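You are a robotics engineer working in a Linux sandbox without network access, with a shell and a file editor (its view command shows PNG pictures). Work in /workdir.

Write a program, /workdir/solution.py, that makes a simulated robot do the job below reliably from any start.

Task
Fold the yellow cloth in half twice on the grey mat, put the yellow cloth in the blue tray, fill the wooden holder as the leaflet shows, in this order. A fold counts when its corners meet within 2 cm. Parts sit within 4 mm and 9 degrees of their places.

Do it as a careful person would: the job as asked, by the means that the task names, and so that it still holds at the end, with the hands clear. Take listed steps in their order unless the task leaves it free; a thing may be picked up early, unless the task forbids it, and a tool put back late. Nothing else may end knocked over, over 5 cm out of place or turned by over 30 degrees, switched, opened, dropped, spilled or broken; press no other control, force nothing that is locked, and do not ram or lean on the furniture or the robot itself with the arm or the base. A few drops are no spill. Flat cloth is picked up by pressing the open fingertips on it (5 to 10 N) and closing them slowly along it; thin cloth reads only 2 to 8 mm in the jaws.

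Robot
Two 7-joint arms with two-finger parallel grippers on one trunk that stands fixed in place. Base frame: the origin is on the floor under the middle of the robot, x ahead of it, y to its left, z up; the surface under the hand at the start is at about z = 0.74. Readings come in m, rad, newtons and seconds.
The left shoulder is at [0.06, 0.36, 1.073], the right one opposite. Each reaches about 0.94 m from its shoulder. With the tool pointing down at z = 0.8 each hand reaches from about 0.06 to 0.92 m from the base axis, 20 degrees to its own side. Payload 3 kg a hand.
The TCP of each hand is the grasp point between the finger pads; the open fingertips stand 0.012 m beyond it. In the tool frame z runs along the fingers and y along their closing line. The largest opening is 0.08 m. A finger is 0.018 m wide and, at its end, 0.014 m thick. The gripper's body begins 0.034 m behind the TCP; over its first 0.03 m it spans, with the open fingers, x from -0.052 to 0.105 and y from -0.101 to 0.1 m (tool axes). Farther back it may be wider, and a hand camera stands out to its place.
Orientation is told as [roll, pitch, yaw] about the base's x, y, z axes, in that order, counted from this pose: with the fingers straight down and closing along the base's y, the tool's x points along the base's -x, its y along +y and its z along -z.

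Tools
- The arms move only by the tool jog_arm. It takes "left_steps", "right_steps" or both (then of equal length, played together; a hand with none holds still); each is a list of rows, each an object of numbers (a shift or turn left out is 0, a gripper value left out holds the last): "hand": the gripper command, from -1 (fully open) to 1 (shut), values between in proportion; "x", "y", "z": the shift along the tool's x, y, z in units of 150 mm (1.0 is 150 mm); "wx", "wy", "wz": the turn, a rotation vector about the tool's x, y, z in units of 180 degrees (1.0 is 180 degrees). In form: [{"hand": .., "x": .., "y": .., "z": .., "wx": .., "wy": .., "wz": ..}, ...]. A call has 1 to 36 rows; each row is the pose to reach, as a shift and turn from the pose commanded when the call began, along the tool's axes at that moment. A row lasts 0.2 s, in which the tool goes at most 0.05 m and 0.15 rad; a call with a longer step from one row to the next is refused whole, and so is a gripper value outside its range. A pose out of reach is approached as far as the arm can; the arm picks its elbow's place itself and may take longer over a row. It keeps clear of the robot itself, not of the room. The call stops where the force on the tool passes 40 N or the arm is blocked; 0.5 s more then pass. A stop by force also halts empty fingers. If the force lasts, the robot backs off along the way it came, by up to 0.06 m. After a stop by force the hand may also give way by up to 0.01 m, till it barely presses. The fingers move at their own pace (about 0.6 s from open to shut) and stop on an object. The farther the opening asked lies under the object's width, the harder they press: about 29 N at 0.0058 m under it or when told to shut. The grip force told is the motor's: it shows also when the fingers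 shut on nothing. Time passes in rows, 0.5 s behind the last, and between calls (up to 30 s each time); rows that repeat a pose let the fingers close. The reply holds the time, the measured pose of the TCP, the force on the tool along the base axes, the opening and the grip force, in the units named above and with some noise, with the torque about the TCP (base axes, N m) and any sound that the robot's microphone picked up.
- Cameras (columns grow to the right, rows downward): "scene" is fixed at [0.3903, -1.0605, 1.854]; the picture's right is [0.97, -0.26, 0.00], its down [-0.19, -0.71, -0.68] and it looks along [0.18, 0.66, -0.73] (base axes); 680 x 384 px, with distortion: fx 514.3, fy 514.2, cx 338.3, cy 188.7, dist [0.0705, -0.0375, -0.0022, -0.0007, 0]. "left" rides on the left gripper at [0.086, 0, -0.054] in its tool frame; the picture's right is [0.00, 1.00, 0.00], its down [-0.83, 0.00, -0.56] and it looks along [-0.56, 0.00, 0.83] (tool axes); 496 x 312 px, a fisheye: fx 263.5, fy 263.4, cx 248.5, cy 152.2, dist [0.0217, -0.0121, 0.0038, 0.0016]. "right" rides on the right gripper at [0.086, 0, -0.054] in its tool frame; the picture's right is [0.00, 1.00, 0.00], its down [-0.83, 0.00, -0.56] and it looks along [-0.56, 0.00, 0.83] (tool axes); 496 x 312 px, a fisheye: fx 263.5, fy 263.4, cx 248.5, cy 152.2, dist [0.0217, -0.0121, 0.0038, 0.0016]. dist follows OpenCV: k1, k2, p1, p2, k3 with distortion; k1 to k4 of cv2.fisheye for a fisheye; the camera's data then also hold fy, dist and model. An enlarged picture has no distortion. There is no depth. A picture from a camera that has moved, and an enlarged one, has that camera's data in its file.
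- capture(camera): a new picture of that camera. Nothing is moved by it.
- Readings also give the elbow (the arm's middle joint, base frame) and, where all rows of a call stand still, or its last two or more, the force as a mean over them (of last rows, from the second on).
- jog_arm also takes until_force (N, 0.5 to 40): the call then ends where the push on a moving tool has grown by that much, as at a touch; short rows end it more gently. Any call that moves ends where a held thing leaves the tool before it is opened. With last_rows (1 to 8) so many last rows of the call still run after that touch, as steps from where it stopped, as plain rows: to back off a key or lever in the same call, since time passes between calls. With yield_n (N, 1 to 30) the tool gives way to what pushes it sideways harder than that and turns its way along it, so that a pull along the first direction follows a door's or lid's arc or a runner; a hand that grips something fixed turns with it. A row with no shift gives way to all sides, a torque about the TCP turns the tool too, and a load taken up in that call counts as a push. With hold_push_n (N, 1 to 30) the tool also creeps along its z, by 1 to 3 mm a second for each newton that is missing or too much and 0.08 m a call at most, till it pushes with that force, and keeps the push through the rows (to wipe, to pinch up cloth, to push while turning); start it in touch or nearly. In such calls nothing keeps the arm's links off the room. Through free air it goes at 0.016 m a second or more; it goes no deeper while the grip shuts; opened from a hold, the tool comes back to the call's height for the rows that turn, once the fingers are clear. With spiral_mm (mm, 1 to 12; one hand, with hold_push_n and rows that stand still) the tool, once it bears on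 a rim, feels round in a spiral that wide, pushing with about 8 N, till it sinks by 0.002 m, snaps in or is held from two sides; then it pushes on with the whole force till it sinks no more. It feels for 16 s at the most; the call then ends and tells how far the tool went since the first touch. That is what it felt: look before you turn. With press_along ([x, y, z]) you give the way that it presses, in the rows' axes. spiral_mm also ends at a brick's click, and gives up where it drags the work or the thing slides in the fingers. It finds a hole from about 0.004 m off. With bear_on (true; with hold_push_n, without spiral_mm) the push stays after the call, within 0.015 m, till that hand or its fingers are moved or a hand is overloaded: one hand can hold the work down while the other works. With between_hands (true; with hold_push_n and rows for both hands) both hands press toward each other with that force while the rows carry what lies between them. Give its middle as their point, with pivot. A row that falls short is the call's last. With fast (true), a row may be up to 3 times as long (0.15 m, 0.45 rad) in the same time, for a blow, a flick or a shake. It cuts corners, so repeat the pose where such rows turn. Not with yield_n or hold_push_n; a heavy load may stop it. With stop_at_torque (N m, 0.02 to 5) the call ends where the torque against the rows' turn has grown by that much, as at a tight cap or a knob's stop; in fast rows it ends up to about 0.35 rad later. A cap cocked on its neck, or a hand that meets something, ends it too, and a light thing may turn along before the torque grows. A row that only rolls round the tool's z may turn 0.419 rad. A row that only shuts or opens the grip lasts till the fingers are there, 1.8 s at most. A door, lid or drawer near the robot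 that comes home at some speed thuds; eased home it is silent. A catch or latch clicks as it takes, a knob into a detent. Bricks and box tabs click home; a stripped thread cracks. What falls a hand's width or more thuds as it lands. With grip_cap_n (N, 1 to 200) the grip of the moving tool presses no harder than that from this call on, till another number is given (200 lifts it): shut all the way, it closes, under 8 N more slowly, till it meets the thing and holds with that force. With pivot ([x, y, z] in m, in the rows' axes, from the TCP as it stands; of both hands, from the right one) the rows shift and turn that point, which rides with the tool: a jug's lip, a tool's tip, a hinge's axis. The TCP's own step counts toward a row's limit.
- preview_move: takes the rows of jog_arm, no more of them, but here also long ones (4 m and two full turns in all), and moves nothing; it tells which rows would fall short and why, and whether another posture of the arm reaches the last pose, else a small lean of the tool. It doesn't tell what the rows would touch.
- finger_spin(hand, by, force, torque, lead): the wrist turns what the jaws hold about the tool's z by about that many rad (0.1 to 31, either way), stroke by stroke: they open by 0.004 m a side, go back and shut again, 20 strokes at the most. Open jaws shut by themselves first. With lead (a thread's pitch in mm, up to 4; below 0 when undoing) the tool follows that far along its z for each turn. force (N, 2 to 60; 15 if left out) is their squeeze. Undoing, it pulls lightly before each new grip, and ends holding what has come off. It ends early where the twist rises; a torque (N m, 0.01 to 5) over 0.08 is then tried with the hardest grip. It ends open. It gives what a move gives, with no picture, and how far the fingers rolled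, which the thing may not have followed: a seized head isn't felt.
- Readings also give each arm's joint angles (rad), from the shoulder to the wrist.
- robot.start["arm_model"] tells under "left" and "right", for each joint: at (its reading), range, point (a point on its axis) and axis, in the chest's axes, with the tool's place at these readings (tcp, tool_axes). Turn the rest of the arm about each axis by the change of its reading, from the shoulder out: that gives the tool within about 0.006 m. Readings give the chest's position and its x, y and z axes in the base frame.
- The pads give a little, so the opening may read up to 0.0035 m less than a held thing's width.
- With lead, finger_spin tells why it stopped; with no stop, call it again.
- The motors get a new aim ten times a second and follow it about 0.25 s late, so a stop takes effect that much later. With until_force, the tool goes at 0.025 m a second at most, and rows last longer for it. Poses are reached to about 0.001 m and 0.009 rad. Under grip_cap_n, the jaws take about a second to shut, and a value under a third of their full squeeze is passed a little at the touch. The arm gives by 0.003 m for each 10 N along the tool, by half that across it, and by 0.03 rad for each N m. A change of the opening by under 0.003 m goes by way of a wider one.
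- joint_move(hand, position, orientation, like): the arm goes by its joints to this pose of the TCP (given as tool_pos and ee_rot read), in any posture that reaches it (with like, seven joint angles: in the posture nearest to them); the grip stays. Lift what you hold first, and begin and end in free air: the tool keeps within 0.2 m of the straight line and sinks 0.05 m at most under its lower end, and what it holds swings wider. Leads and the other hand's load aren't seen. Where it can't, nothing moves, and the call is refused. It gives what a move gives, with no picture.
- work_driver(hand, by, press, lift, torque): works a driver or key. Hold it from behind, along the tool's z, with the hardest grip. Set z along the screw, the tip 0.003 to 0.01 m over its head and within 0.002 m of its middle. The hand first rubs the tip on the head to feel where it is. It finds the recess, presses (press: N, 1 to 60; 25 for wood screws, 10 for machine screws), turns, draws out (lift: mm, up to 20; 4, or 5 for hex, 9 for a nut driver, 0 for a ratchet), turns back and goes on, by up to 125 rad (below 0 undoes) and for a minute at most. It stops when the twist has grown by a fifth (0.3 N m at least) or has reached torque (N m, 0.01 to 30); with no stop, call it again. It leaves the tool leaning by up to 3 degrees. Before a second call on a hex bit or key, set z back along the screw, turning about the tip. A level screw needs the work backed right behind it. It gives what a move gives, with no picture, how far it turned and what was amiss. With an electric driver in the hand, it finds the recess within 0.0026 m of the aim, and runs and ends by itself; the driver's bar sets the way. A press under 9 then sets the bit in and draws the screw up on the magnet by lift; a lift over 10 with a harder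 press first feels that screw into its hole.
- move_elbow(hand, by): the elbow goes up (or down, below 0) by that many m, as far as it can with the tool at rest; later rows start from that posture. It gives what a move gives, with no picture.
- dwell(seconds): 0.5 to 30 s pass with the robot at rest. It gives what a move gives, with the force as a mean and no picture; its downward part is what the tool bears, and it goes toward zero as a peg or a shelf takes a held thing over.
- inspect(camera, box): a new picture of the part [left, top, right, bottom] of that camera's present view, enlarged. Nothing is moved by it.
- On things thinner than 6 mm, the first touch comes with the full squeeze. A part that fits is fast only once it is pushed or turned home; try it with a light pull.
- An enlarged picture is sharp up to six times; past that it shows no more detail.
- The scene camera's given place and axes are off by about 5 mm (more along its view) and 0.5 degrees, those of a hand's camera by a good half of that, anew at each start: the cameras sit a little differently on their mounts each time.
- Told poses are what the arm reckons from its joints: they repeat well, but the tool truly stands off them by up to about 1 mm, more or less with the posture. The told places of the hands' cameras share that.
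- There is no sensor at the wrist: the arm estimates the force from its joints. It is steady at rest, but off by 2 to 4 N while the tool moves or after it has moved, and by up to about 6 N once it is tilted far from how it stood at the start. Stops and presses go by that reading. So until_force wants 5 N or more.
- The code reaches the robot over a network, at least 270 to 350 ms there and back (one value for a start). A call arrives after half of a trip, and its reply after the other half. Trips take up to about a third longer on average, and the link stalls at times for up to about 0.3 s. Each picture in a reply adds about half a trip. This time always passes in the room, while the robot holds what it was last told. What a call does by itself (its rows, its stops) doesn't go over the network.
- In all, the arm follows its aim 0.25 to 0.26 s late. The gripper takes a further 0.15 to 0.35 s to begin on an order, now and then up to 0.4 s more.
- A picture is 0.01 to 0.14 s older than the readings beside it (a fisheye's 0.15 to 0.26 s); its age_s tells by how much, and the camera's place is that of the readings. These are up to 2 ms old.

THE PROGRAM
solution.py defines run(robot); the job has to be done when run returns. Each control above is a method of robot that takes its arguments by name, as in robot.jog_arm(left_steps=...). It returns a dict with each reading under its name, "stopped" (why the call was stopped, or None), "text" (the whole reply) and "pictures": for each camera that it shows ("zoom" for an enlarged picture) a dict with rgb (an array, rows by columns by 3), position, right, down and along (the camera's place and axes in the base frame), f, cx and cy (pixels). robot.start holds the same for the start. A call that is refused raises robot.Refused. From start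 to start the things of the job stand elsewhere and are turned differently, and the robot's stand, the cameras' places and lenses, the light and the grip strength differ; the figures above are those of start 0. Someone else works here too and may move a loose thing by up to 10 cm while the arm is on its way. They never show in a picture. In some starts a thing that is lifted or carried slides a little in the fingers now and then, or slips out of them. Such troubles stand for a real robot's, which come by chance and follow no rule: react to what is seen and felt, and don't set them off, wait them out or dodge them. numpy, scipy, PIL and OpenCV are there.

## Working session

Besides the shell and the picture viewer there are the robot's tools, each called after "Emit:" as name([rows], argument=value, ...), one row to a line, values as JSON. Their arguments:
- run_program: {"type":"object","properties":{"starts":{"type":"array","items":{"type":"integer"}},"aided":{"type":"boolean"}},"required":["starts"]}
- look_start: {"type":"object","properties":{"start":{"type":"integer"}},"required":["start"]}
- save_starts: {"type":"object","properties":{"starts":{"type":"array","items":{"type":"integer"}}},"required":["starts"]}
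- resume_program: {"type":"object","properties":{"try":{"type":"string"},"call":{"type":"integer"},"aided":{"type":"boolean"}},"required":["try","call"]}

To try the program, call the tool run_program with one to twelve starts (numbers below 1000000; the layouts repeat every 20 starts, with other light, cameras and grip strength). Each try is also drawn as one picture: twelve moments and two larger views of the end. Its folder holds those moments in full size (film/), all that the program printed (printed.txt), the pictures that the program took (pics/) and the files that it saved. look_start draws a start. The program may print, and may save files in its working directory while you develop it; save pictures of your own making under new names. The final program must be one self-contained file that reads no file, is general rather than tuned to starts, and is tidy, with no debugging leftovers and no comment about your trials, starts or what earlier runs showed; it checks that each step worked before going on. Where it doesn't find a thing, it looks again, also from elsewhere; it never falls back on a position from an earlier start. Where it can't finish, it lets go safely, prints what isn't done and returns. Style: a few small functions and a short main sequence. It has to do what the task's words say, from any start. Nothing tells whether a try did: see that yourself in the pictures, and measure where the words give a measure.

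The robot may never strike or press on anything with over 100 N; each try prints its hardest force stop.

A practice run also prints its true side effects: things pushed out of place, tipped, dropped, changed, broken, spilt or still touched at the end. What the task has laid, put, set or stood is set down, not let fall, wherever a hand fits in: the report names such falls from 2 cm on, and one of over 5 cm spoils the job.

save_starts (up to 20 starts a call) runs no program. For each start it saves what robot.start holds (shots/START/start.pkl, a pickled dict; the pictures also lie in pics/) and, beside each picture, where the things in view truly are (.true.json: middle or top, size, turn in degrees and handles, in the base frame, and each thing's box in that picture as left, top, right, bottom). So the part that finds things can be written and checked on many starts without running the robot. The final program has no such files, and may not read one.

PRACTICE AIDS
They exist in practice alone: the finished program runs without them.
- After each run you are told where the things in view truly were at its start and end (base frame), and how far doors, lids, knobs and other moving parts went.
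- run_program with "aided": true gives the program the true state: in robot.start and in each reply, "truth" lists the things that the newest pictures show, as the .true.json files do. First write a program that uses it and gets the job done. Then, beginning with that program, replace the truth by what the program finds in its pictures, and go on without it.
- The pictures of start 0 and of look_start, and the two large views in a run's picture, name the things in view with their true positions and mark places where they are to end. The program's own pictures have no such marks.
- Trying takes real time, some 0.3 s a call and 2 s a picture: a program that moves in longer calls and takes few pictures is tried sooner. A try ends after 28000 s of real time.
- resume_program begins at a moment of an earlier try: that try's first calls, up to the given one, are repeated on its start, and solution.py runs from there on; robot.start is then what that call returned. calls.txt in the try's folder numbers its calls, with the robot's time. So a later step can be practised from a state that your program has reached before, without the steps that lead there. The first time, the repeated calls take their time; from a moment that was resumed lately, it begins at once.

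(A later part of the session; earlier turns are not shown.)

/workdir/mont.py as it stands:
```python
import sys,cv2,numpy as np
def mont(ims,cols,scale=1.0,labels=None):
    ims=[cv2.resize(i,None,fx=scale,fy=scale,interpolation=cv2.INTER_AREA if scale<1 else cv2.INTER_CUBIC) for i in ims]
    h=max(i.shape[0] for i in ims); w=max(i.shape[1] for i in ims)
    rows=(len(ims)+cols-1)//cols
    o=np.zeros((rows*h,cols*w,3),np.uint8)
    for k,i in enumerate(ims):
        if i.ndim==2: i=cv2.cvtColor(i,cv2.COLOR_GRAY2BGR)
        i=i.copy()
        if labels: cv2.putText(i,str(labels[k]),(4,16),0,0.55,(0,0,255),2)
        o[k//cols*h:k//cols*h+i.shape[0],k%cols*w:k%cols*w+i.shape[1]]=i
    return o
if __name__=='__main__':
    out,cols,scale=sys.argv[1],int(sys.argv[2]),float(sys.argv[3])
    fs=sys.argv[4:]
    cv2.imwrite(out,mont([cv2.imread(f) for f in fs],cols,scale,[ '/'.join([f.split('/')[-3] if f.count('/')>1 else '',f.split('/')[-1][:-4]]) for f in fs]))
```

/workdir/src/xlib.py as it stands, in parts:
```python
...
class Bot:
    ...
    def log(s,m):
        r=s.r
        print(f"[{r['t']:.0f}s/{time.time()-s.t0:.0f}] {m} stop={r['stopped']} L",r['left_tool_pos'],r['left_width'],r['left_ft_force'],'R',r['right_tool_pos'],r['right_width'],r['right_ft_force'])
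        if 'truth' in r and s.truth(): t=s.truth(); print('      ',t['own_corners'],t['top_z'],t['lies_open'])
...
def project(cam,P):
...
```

Emit:
run_program(starts=[10,30,50,70,90,110,130,150,170,190,210,230], aided=true)

```text
start 10: the program ran to its end; ended at 19 s after 10 calls; force stops 0; side effects: wiping cloth is still touched; picture: runs/005_start10/film.png
truly, at the start (base frame, m): yellow cloth middle [0.545, 0.014, 0.757], its own corners [[0.543, 0.035, 0.741], [0.598, 0.002, 0.741], [0.456, -0.066, 0.741], [0.435, 0.106, 0.741]], 31% lying open; grey mat top [0.73, 0.045, 0.74], turned -90.0 degrees; cloth tray top [0.653, 0.371, 0.744], turned -89.0 degrees; finger cot jar middle [0.489, -0.409, 0.769], turned -170.0 degrees; cleaner bottle middle [0.465, -0.264, 0.79], turned -43.0 degrees; oil bottle middle [0.421, -0.466, 0.787], turned 9.0 degrees; dusting brush middle [0.538, -0.341, 0.787], turned -114.0 degrees; deburring stone middle [0.567, -0.164, 0.777], turned -81.0 degrees; wooden holder middle [0.655, -0.285, 0.754], turned -90.0 degrees
truly, at the end (base frame, m): yellow cloth middle [0.466, 0.048, 0.976], its own corners [[0.445, 0.093, 0.907], [0.497, -0.058, 0.81], [0.453, 0.127, 0.894], [0.462, 0.098, 1.123]], 18% lying open; grey mat top [0.73, 0.045, 0.74], turned -90.0 degrees; cloth tray top [0.653, 0.371, 0.744], turned -89.0 degrees; finger cot jar middle [0.489, -0.409, 0.769], turned -170.0 degrees; cleaner bottle middle [0.465, -0.264, 0.79], turned -43.0 degrees; oil bottle middle [0.421, -0.466, 0.787], turned 9.0 degrees; dusting brush middle [0.538, -0.341, 0.787], turned -114.0 degrees; deburring stone middle [0.567, -0.164, 0.777], turned -81.0 degrees; wooden holder middle [0.655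, -0.285, 0.754], turned -90.0 degrees

start 30: the program ran to its end; ended at 19 s after 10 calls; force stops 0; side effects: wiping cloth is still touched; picture: runs/005_start30/film.png
truly, at the start (base frame, m): yellow cloth middle [0.545, 0.014, 0.757], its own corners [[0.543, 0.035, 0.741], [0.598, 0.002, 0.741], [0.456, -0.066, 0.741], [0.435, 0.106, 0.741]], 31% lying open; grey mat top [0.73, 0.045, 0.74], turned -90.0 degrees; cloth tray top [0.653, 0.371, 0.744], turned -89.0 degrees; finger cot jar middle [0.489, -0.409, 0.769], turned -170.0 degrees; cleaner bottle middle [0.465, -0.264, 0.79], turned -43.0 degrees; oil bottle middle [0.421, -0.466, 0.787], turned 9.0 degrees; dusting brush middle [0.538, -0.341, 0.787], turned -114.0 degrees; deburring stone middle [0.567, -0.164, 0.777], turned -81.0 degrees; blue tray middle [0.653, 0.371, 0.754], turned -89.0 degrees; wooden holder middle [0.655, -0.285, 0.754], turned -90.0 degrees
truly, at the end (base frame, m): yellow cloth middle [0.459, 0.046, 0.969], its own corners [[0.413, 0.126, 0.897], [0.49, -0.065, 0.805], [0.414, 0.119, 0.9], [0.459, 0.101, 1.124]], 16% lying open; grey mat top [0.73, 0.045, 0.74], turned -90.0 degrees; cloth tray top [0.653, 0.371, 0.744], turned -89.0 degrees; finger cot jar middle [0.489, -0.409, 0.769], turned -170.0 degrees; cleaner bottle middle [0.465, -0.264, 0.79], turned -43.0 degrees; oil bottle middle [0.421, -0.466, 0.787], turned 9.0 degrees; dusting brush middle [0.538, -0.341, 0.787], turned -114.0 degrees; deburring stone middle [0.567, -0.164, 0.777], turned -81.0 degrees; wooden holder middle [0.655, -0.285, 0.754], turned -90.0 degrees

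start 50: the program ran to its end; ended at 25 s after 10 calls; force stops 0; side effects: wiping cloth is still touched; picture: runs/005_start50/film.png
truly, at the start (base frame, m): yellow cloth middle [0.545, 0.014, 0.757], its own corners [[0.543, 0.035, 0.741], [0.598, 0.002, 0.741], [0.456, -0.066, 0.741], [0.435, 0.106, 0.741]], 31% lying open; grey mat top [0.73, 0.045, 0.74], turned -90.0 degrees; cloth tray top [0.653, 0.371, 0.744], turned -89.0 degrees; finger cot jar middle [0.489, -0.409, 0.769], turned -170.0 degrees; cleaner bottle middle [0.465, -0.264, 0.79], turned -43.0 degrees; oil bottle middle [0.421, -0.466, 0.787], turned 9.0 degrees; dusting brush middle [0.538, -0.341, 0.787], turned -114.0 degrees; deburring stone middle [0.567, -0.164, 0.777], turned -81.0 degrees; wooden holder middle [0.655, -0.285, 0.754], turned -90.0 degrees
truly, at the end (base frame, m): yellow cloth middle [0.468, 0.052, 0.976], its own corners [[0.439, 0.104, 0.896], [0.512, -0.043, 0.807], [0.428, 0.131, 0.917], [0.44, 0.093, 1.123]], 19% lying open; grey mat top [0.73, 0.045, 0.74], turned -90.0 degrees; cloth tray top [0.653, 0.371, 0.744], turned -89.0 degrees; finger cot jar middle [0.489, -0.409, 0.769], turned -170.0 degrees; cleaner bottle middle [0.465, -0.264, 0.79], turned -43.0 degrees; oil bottle middle [0.421, -0.466, 0.787], turned 9.0 degrees; dusting brush middle [0.538, -0.341, 0.787], turned -114.0 degrees; deburring stone middle [0.567, -0.164, 0.777], turned -81.0 degrees; wooden holder middle [0.655, -0.285, 0.754], turned -90.0 degrees

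start 70: the program ran to its end; ended at 21 s after 10 calls; force stops 0; side effects: wiping cloth is still touched; picture: runs/005_start70/film.png
truly, at the start (base frame, m): yellow cloth middle [0.545, 0.014, 0.757], its own corners [[0.543, 0.035, 0.741], [0.598, 0.002, 0.741], [0.456, -0.066, 0.741], [0.435, 0.106, 0.741]], 31% lying open; grey mat top [0.73, 0.045, 0.74], turned -90.0 degrees; cloth tray top [0.653, 0.371, 0.744], turned -89.0 degrees; finger cot jar middle [0.489, -0.409, 0.769], turned -170.0 degrees; cleaner bottle middle [0.465, -0.264, 0.79], turned -43.0 degrees; oil bottle middle [0.421, -0.466, 0.787], turned 9.0 degrees; dusting brush middle [0.538, -0.341, 0.787], turned -114.0 degrees; deburring stone middle [0.567, -0.164, 0.777], turned -81.0 degrees; wooden holder middle [0.655, -0.285, 0.754], turned -90.0 degrees
truly, at the end (base frame, m): yellow cloth middle [0.468, 0.07, 0.966], its own corners [[0.431, 0.13, 0.908], [0.478, -0.007, 0.785], [0.426, 0.13, 0.893], [0.465, 0.098, 1.126]], 15% lying open; grey mat top [0.73, 0.045, 0.74], turned -90.0 degrees; cloth tray top [0.653, 0.371, 0.744], turned -89.0 degrees; finger cot jar middle [0.489, -0.409, 0.769], turned -170.0 degrees; cleaner bottle middle [0.465, -0.264, 0.79], turned -43.0 degrees; oil bottle middle [0.421, -0.466, 0.787], turned 9.0 degrees; dusting brush middle [0.538, -0.341, 0.787], turned -114.0 degrees; deburring stone middle [0.567, -0.164, 0.777], turned -81.0 degrees; wooden holder middle [0.655, -0.285, 0.754], turned -90.0 degrees

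start 90: the program ran to its end; ended at 20 s after 10 calls; force stops 0; side effects: wiping cloth is still touched; picture: runs/005_start90/film.png
truly, at the start (base frame, m): yellow cloth middle [0.545, 0.014, 0.757], its own corners [[0.543, 0.035, 0.741], [0.598, 0.002, 0.741], [0.456, -0.066, 0.741], [0.435, 0.106, 0.741]], 31% lying open; grey mat top [0.73, 0.045, 0.74], turned -90.0 degrees; cloth tray top [0.653, 0.371, 0.744], turned -89.0 degrees; finger cot jar middle [0.489, -0.409, 0.769], turned -170.0 degrees; cleaner bottle middle [0.465, -0.264, 0.79], turned -43.0 degrees; oil bottle middle [0.421, -0.466, 0.787], turned 9.0 degrees; dusting brush middle [0.538, -0.341, 0.787], turned -114.0 degrees; deburring stone middle [0.567, -0.164, 0.777], turned -81.0 degrees; wooden holder middle [0.655, -0.285, 0.754], turned -90.0 degrees; blue tray middle [0.653, 0.371, 0.754], turned -89.0 degrees
truly, at the end (base frame, m): yellow cloth middle [0.443, 0.049, 0.958], its own corners [[0.397, 0.085, 0.883], [0.491, -0.051, 0.787], [0.398, 0.13, 0.906], [0.45, 0.102, 1.137]], 18% lying open; grey mat top [0.73, 0.045, 0.74], turned -90.0 degrees; cloth tray top [0.653, 0.371, 0.744], turned -89.0 degrees; finger cot jar middle [0.489, -0.409, 0.769], turned -170.0 degrees; cleaner bottle middle [0.465, -0.264, 0.79], turned -43.0 degrees; oil bottle middle [0.421, -0.466, 0.787], turned 9.0 degrees; dusting brush middle [0.538, -0.341, 0.787], turned -114.0 degrees; deburring stone middle [0.567, -0.164, 0.777], turned -81.0 degrees; wooden holder middle [0.655, -0.285, 0.754], turned -90.0 degrees

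start 110: the program ran to its end; ended at 20 s after 10 calls; force stops 0; side effects: wiping cloth is still touched; picture: runs/005_start110/film.png
truly, at the start (base frame, m): yellow cloth middle [0.545, 0.014, 0.757], its own corners [[0.543, 0.035, 0.741], [0.598, 0.002, 0.741], [0.456, -0.066, 0.741], [0.435, 0.106, 0.741]], 31% lying open; grey mat top [0.73, 0.045, 0.74], turned -90.0 degrees; cloth tray top [0.653, 0.371, 0.744], turned -89.0 degrees; finger cot jar middle [0.489, -0.409, 0.769], turned -170.0 degrees; cleaner bottle middle [0.465, -0.264, 0.79], turned -43.0 degrees; oil bottle middle [0.421, -0.466, 0.787], turned 9.0 degrees; dusting brush middle [0.538, -0.341, 0.787], turned -114.0 degrees; deburring stone middle [0.567, -0.164, 0.777], turned -81.0 degrees; wooden holder middle [0.655, -0.285, 0.754], turned -90.0 degrees; blue tray middle [0.653, 0.371, 0.754], turned -89.0 degrees
truly, at the end (base frame, m): yellow cloth middle [0.454, 0.058, 0.97], its own corners [[0.389, 0.159, 0.919], [0.494, -0.01, 0.789], [0.466, 0.09, 0.898], [0.458, 0.098, 1.142]], 16% lying open; grey mat top [0.73, 0.045, 0.74], turned -90.0 degrees; cloth tray top [0.653, 0.371, 0.744], turned -89.0 degrees; finger cot jar middle [0.489, -0.409, 0.769], turned -170.0 degrees; cleaner bottle middle [0.465, -0.264, 0.79], turned -43.0 degrees; oil bottle middle [0.421, -0.466, 0.787], turned 9.0 degrees; dusting brush middle [0.538, -0.341, 0.787], turned -114.0 degrees; deburring stone middle [0.567, -0.164, 0.777], turned -81.0 degrees; wooden holder middle [0.655, -0.285, 0.754], turned -90.0 degrees

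start 130: the program ran to its end; ended at 21 s after 10 calls; force stops 0; side effects: wiping cloth is still touched; picture: runs/005_start130/film.png
truly, at the start (base frame, m): yellow cloth middle [0.545, 0.014, 0.757], its own corners [[0.543, 0.035, 0.741], [0.598, 0.002, 0.741], [0.456, -0.066, 0.741], [0.435, 0.106, 0.741]], 31% lying open; grey mat top [0.73, 0.045, 0.74], turned -90.0 degrees; cloth tray top [0.653, 0.371, 0.744], turned -89.0 degrees; finger cot jar middle [0.489, -0.409, 0.769], turned -170.0 degrees; cleaner bottle middle [0.465, -0.264, 0.79], turned -43.0 degrees; oil bottle middle [0.421, -0.466, 0.787], turned 9.0 degrees; dusting brush middle [0.538, -0.341, 0.787], turned -114.0 degrees; deburring stone middle [0.567, -0.164, 0.777], turned -81.0 degrees; wooden holder middle [0.655, -0.285, 0.754], turned -90.0 degrees
truly, at the end (base frame, m): yellow cloth middle [0.462, 0.07, 0.967], its own corners [[0.426, 0.144, 0.898], [0.5, -0.001, 0.785], [0.423, 0.145, 0.91], [0.46, 0.101, 1.122]], 16% lying open; grey mat top [0.73, 0.045, 0.74], turned -90.0 degrees; cloth tray top [0.653, 0.371, 0.744], turned -89.0 degrees; finger cot jar middle [0.489, -0.409, 0.769], turned -170.0 degrees; cleaner bottle middle [0.465, -0.264, 0.79], turned -43.0 degrees; oil bottle middle [0.421, -0.466, 0.787], turned 9.0 degrees; dusting brush middle [0.538, -0.341, 0.787], turned -114.0 degrees; deburring stone middle [0.567, -0.164, 0.777], turned -81.0 degrees; wooden holder middle [0.655, -0.285, 0.754], turned -90.0 degrees

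start 150: the program ran to its end; ended at 27 s after 15 calls; force stops 0; side effects: none; picture: runs/005_start150/film.png
truly, at the start (base frame, m): yellow cloth middle [0.545, 0.014, 0.757], its own corners [[0.543, 0.035, 0.741], [0.598, 0.002, 0.741], [0.456, -0.066, 0.741], [0.435, 0.106, 0.741]], 31% lying open; grey mat top [0.73, 0.045, 0.74], turned -90.0 degrees; cloth tray top [0.653, 0.371, 0.744], turned -89.0 degrees; finger cot jar middle [0.489, -0.409, 0.769], turned -170.0 degrees; cleaner bottle middle [0.465, -0.264, 0.79], turned -43.0 degrees; oil bottle middle [0.421, -0.466, 0.787], turned 9.0 degrees; dusting brush middle [0.538, -0.341, 0.787], turned -114.0 degrees; deburring stone middle [0.567, -0.164, 0.777], turned -81.0 degrees; wooden holder middle [0.655, -0.285, 0.754], turned -90.0 degrees; blue tray middle [0.653, 0.371, 0.754], turned -89.0 degrees
truly, at the end (base frame, m): yellow cloth middle [0.531, 0.025, 0.756], its own corners [[0.537, 0.042, 0.742], [0.598, 0.002, 0.741], [0.443, -0.073, 0.741], [0.423, 0.119, 0.742]], 32% lying open; grey mat top [0.73, 0.045, 0.74], turned -90.0 degrees; cloth tray top [0.653, 0.371, 0.744], turned -89.0 degrees; finger cot jar middle [0.489, -0.409, 0.769], turned -170.0 degrees; cleaner bottle middle [0.465, -0.264, 0.79], turned -43.0 degrees; oil bottle middle [0.421, -0.466, 0.787], turned 9.0 degrees; dusting brush middle [0.538, -0.341, 0.787], turned -114.0 degrees; deburring stone middle [0.567, -0.164, 0.777], turned -81.0 degrees; blue tray middle [0.653, 0.371, 0.754], turned -89.0 degrees; wooden holder middle [0.655, -0.285, 0.754], turned -90.0 degrees

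start 170: the program ran to its end; ended at 25 s after 10 calls; force stops 0; side effects: wiping cloth is still touched; picture: runs/005_start170/film.png
truly, at the start (base frame, m): yellow cloth middle [0.545, 0.014, 0.757], its own corners [[0.543, 0.035, 0.741], [0.598, 0.002, 0.741], [0.456, -0.066, 0.741], [0.435, 0.106, 0.741]], 31% lying open; grey mat top [0.73, 0.045, 0.74], turned -90.0 degrees; cloth tray top [0.653, 0.371, 0.744], turned -89.0 degrees; finger cot jar middle [0.489, -0.409, 0.769], turned -170.0 degrees; cleaner bottle middle [0.465, -0.264, 0.79], turned -43.0 degrees; oil bottle middle [0.421, -0.466, 0.787], turned 9.0 degrees; dusting brush middle [0.538, -0.341, 0.787], turned -114.0 degrees; deburring stone middle [0.567, -0.164, 0.777], turned -81.0 degrees; wooden holder middle [0.655, -0.285, 0.754], turned -90.0 degrees; blue tray middle [0.653, 0.371, 0.754], turned -89.0 degrees
truly, at the end (base frame, m): yellow cloth middle [0.462, 0.078, 0.958], its own corners [[0.458, 0.134, 0.9], [0.489, 0.032, 0.773], [0.475, 0.059, 0.899], [0.448, 0.092, 1.137]], 18% lying open; grey mat top [0.73, 0.045, 0.74], turned -90.0 degrees; cloth tray top [0.653, 0.371, 0.744], turned -89.0 degrees; finger cot jar middle [0.489, -0.409, 0.769], turned -170.0 degrees; cleaner bottle middle [0.465, -0.264, 0.79], turned -43.0 degrees; oil bottle middle [0.421, -0.466, 0.787], turned 9.0 degrees; dusting brush middle [0.538, -0.341, 0.787], turned -114.0 degrees; deburring stone middle [0.567, -0.164, 0.777], turned -81.0 degrees; wooden holder middle [0.655, -0.285, 0.754], turned -90.0 degrees

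start 190: the program ran to its end; ended at 36 s after 17 calls; force stops 0; side effects: wiping cloth is still touched; picture: runs/005_start190/film.png
truly, at the start (base frame, m): yellow cloth middle [0.545, 0.014, 0.757], its own corners [[0.543, 0.035, 0.741], [0.598, 0.002, 0.741], [0.456, -0.066, 0.741], [0.435, 0.106, 0.741]], 31% lying open; grey mat top [0.73, 0.045, 0.74], turned -90.0 degrees; cloth tray top [0.653, 0.371, 0.744], turned -89.0 degrees; finger cot jar middle [0.489, -0.409, 0.769], turned -170.0 degrees; cleaner bottle middle [0.465, -0.264, 0.79], turned -43.0 degrees; oil bottle middle [0.421, -0.466, 0.787], turned 9.0 degrees; dusting brush middle [0.538, -0.341, 0.787], turned -114.0 degrees; deburring stone middle [0.567, -0.164, 0.777], turned -81.0 degrees; wooden holder middle [0.655, -0.285, 0.754], turned -90.0 degrees; blue tray middle [0.653, 0.371, 0.754], turned -89.0 degrees
truly, at the end (base frame, m): yellow cloth middle [0.445, 0.086, 1.002], its own corners [[0.48, 0.18, 0.9], [0.405, 0.103, 0.837], [0.383, 0.051, 1.015], [0.442, 0.094, 1.13]], 11% lying open; grey mat top [0.73, 0.045, 0.74], turned -90.0 degrees; cloth tray top [0.653, 0.371, 0.744], turned -89.0 degrees; finger cot jar middle [0.489, -0.409, 0.769], turned -170.0 degrees; cleaner bottle middle [0.465, -0.264, 0.79], turned -43.0 degrees; oil bottle middle [0.421, -0.466, 0.787], turned 9.0 degrees; dusting brush middle [0.538, -0.341, 0.787], turned -114.0 degrees; deburring stone middle [0.567, -0.164, 0.777], turned -81.0 degrees; wooden holder middle [0.655, -0.285, 0.754], turned -90.0 degrees

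start 210: the program ran to its end; ended at 26 s after 15 calls; force stops 0; side effects: none; picture: runs/005_start210/film.png
truly, at the start (base frame, m): yellow cloth middle [0.545, 0.014, 0.757], its own corners [[0.543, 0.035, 0.741], [0.598, 0.002, 0.741], [0.456, -0.066, 0.741], [0.435, 0.106, 0.741]], 31% lying open; grey mat top [0.73, 0.045, 0.74], turned -90.0 degrees; cloth tray top [0.653, 0.371, 0.744], turned -89.0 degrees; finger cot jar middle [0.489, -0.409, 0.769], turned -170.0 degrees; cleaner bottle middle [0.465, -0.264, 0.79], turned -43.0 degrees; oil bottle middle [0.421, -0.466, 0.787], turned 9.0 degrees; dusting brush middle [0.538, -0.341, 0.787], turned -114.0 degrees; deburring stone middle [0.567, -0.164, 0.777], turned -81.0 degrees; wooden holder middle [0.655, -0.285, 0.754], turned -90.0 degrees; blue tray middle [0.653, 0.371, 0.754], turned -89.0 degrees
truly, at the end (base frame, m): yellow cloth middle [0.55, 0.018, 0.756], its own corners [[0.548, 0.035, 0.741], [0.598, 0.002, 0.741], [0.454, -0.071, 0.741], [0.462, 0.127, 0.742]], 30% lying open; grey mat top [0.73, 0.045, 0.74], turned -90.0 degrees; cloth tray top [0.653, 0.371, 0.744], turned -89.0 degrees; finger cot jar middle [0.489, -0.409, 0.769], turned -170.0 degrees; cleaner bottle middle [0.465, -0.264, 0.79], turned -43.0 degrees; oil bottle middle [0.421, -0.466, 0.787], turned 9.0 degrees; dusting brush middle [0.538, -0.341, 0.787], turned -114.0 degrees; deburring stone middle [0.567, -0.164, 0.777], turned -81.0 degrees; blue tray middle [0.653, 0.371, 0.754], turned -89.0 degrees; wooden holder middle [0.655, -0.285, 0.754], turned -90.0 degrees

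start 230: the program ran to its end; ended at 30 s after 17 calls; force stops 0; side effects: wiping cloth is still touched; picture: runs/005_start230/film.png
truly, at the start (base frame, m): yellow cloth middle [0.545, 0.014, 0.757], its own corners [[0.543, 0.035, 0.741], [0.598, 0.002, 0.741], [0.456, -0.066, 0.741], [0.435, 0.106, 0.741]], 31% lying open; grey mat top [0.73, 0.045, 0.74], turned -90.0 degrees; cloth tray top [0.653, 0.371, 0.744], turned -89.0 degrees; finger cot jar middle [0.489, -0.409, 0.769], turned -170.0 degrees; cleaner bottle middle [0.465, -0.264, 0.79], turned -43.0 degrees; oil bottle middle [0.421, -0.466, 0.787], turned 9.0 degrees; dusting brush middle [0.538, -0.341, 0.787], turned -114.0 degrees; deburring stone middle [0.567, -0.164, 0.777], turned -81.0 degrees; wooden holder middle [0.655, -0.285, 0.754], turned -90.0 degrees; blue tray middle [0.653, 0.371, 0.754], turned -89.0 degrees; leaflet middle [0.913, -0.302, 0.873], turned -98.0 degrees
truly, at the end (base frame, m): yellow cloth middle [0.468, 0.063, 0.961], its own corners [[0.446, 0.068, 0.911], [0.503, -0.002, 0.782], [0.396, 0.129, 0.884], [0.449, 0.104, 1.162]], 14% lying open; grey mat top [0.73, 0.045, 0.74], turned -90.0 degrees; cloth tray top [0.653, 0.371, 0.744], turned -89.0 degrees; finger cot jar middle [0.489, -0.409, 0.769], turned -170.0 degrees; cleaner bottle middle [0.465, -0.264, 0.79], turned -43.0 degrees; oil bottle middle [0.421, -0.466, 0.787], turned 9.0 degrees; dusting brush middle [0.538, -0.341, 0.787], turned -114.0 degrees; deburring stone middle [0.567, -0.164, 0.777], turned -81.0 degrees; wooden holder middle [0.655, -0.285, 0.754], turned -90.0 degrees
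```

```bash
cd /workdir; for s in 10 30 50 70 90 110 130 150 170 190 210 230; do grep -h RES runs/004_start$s/log.txt; done; ls runs/004_start10 runs/004_start10/pics
```

```text
grep: runs/004_start10/log.txt: No such file or directory
grep: runs/004_start30/log.txt: No such file or directory
grep: runs/004_start50/log.txt: No such file or directory
grep: runs/004_start70/log.txt: No such file or directory
grep: runs/004_start90/log.txt: No such file or directory
grep: runs/004_start110/log.txt: No such file or directory
grep: runs/004_start130/log.txt: No such file or directory
grep: runs/004_start150/log.txt: No such file or directory
grep: runs/004_start170/log.txt: No such file or directory
grep: runs/004_start190/log.txt: No such file or directory
grep: runs/004_start210/log.txt: No such file or directory
grep: runs/004_start230/log.txt: No such file or directory
ls: cannot access 'runs/004_start10': No such file or directory
ls: cannot access 'runs/004_start10/pics': No such file or directory
```

```bash
cd /workdir; for s in 10 30 50 70 90 110 130 150 170 190 210 230; do grep -h RES runs/005_start$s/log.txt; grep -h -e touch -e pinched runs/005_start$s/log.txt | cut -c1-20 | tr '\n' ' '; echo; done; ls runs/005_start10;  python3 mont.py v/a.png 6 0.6 $(for s in 10 30 50 70 90 110 130 150 170 190 210 230; do ls runs/005_start$s/pics/*zoom.png | sed -n '1,2p'; done)
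```

```text
RES (-90, 0.05, 0.035, 0.012, 7) 0.0106 26.9 [ 0.0033  0.0108 -0.0278]
RES2 0.0106 [-0.0042  0.0112 -0.0274] [-0.2374 -0.3324 -0.2614 -0.0274]
[8s/17] touch stop=s [12s/33] pinched sto 
RES (-90, 0.04, 0.03, 0.012, 7) 0.0024 40.4 [-0.0029  0.013  -0.0272]
RES2 0.0024 [-0.0028  0.0132 -0.0266] [-0.2556 -0.3336 -0.2526 -0.0266]
[8s/16] touch stop=s [12s/34] pinched sto 
RES (-90, 0.03, 0.03, 0.012, 7) 0.0026 2.6 [-0.0205  0.0044 -0.0332]
RES2 0.0026 [-0.0224  0.0049 -0.0275] [-0.2555 -0.3345 -0.2445 -0.0275]
[8s/15] touch stop=s [18s/57] pinched sto 
RES (-90, 0.06, 0.04, 0.012, 7) 0.0029 4.6 [-0.0057  0.0132 -0.0248]
RES2 0.0029 [-0.006   0.0132 -0.0246] [-0.2466 -0.3446 -0.2666 -0.0246]
[9s/13] touch stop=s [13s/33] pinched sto 
RES (-90, 0.04, 0.015, 0.012, 7) 0.0025 25.1 [ 0.0022  0.0113 -0.0124]
RES2 0.0025 [ 0.0018  0.0111 -0.0132] [-0.2582 -0.3572 -0.2532 -0.0132]
[9s/14] touch stop=s [13s/32] pinched sto 
RES (-90, 0.06, 0.025, 0.012, 7) 0.0024 37.3 [ 0.0017  0.0084 -0.0094]
RES2 0.0024 [ 0.002   0.0083 -0.0086] [-0.2376 -0.3536 -0.2466 -0.0086]
[8s/13] touch stop=s [12s/33] pinched sto 
RES (-90, 0.04, 0.03, 0.012, 4) 0.0024 26.6 [-0.0038  0.0131 -0.0272]
RES2 0.0024 [-0.0024  0.0136 -0.0279] [-0.2519 -0.3449 -0.2549 -0.0279]
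[9s/17] touch stop=s [14s/41] pinched sto 
RES (-135, 0.04, 0.028, 0.028, 7) 0.0 34.0 [-0.0263  0.0366 -0.0746]
RES (-135, 0.04, 0.028, 0.028, 7) 0.0 34.3 [-0.0274  0.0403 -0.0748]
[9s/16] touch stop=s [13s/34] pinched sto [21s/61] touch stop= [24s/75] pinched sto 
RES (-135, 0.05, 0.014, 0.014, 7) 0.0026 22.0 [ 0.0017  0.0013 -0.0136]
RES2 0.0026 [ 0.0013  0.0021 -0.0137] [-0.2497 -0.3727 -0.2327 -0.0137]
[10s/18] touch stop= [18s/55] pinched sto 
RES (-135, 0.06, 0.021, 0.021, 7) 0.0 28.4 [-0.0237  0.0294 -0.0772]
RES (-135, 0.06, 0.021, 0.021, 7) 0.0027 40.7 [-0.0032  0.006  -0.0201]
RES2 0.0027 [-0.0034  0.0069 -0.0204] [-0.2584 -0.3144 -0.1364 -0.0204]
[9s/16] touch stop=s [12s/31] pinched sto [20s/56] touch stop= [29s/91] pinched sto 
RES (-45, 0.04, 0.021, 0.021, 7) 0.0 19.4 [-0.0078  0.0344 -0.0747]
RES (-45, 0.04, 0.021, 0.021, 7) 0.0 19.5 [ 0.0014  0.0351 -0.076 ]
[7s/17] touch stop=s [11s/33] pinched sto [18s/58] touch stop= [23s/78] pinched sto 
RES (-45, 0.05, 0.018, 0.018, 7) 0.0 30.6 [-0.0059  0.0294 -0.0745]
RES (-45, 0.05, 0.018, 0.018, 7) 0.002 38.8 [-0.0077  0.0118  0.0118]
RES2 0.002 [-0.0075  0.0111  0.0118] [-0.2172 -0.3522 -0.2762  0.0118]
[7s/17] touch stop=s [11s/35] pinched sto [19s/58] touch stop= [23s/79] pinched sto 
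calls.txt
film
film.png
log.txt
pics
printed.txt
solution.py
```

View /workdir/v/a.png

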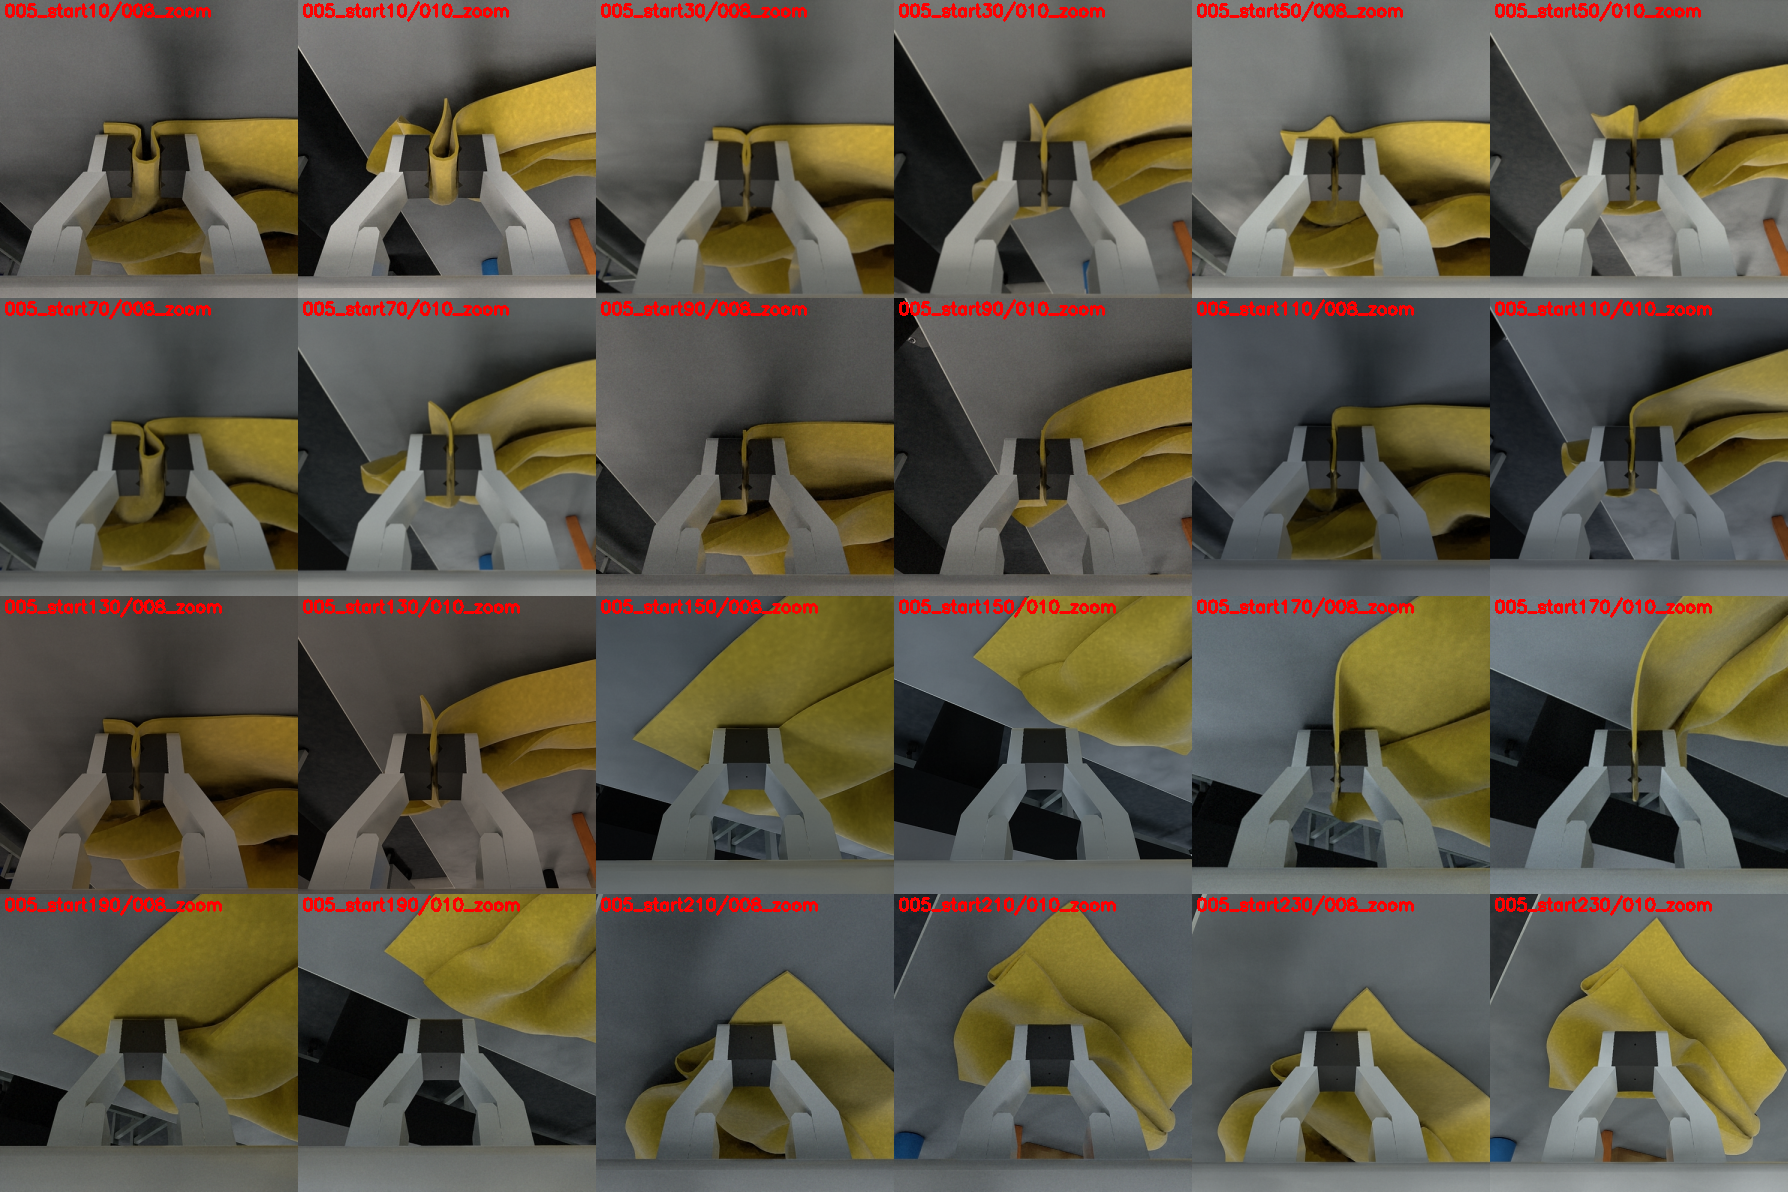

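```bash
cd /workdir
python3 - <<'E'
import pickle,numpy as np,cv2,json,itertools
from mont import mont
exec(open('src/xlib.py').read())
ims=[]
for s in range(20):
    if s in (6,): s+=20
    d=pickle.load(open(f'shots/{s}/start.pkl','rb'))
    T=json.load(open(f'shots/{s}/pics/000_left.true.json'))['things'][0]
    cam=d['pictures']['left']; c=T['centre']
    xs=c[0]+np.arange(0.16,-0.16,-0.0008);ys=c[1]+np.arange(0.16,-0.16,-0.0008)
    P=np.stack(np.broadcast_arrays(xs[:,None],ys[None],0.741),-1)
    uv=project(cam,P).astype(np.float32)
    im=cv2.remap(cam['rgb'],uv[...,0],uv[...,1],cv2.INTER_CUBIC)[...,::-1].copy()
    im=cv2.convertScaleAbs(im,alpha=1.4)
    for k,q in enumerate(T['own_corners']):
        cv2.circle(im,(int((ys[0]-q[1])/.0008),int((xs[0]-q[0])/.0008)),3,(0,0,255),-1)
    ims.append(im)
cv2.imwrite('v/a.png',mont(ims,5,0.9,list(range(20))))
E
```

```text
(no output)
```

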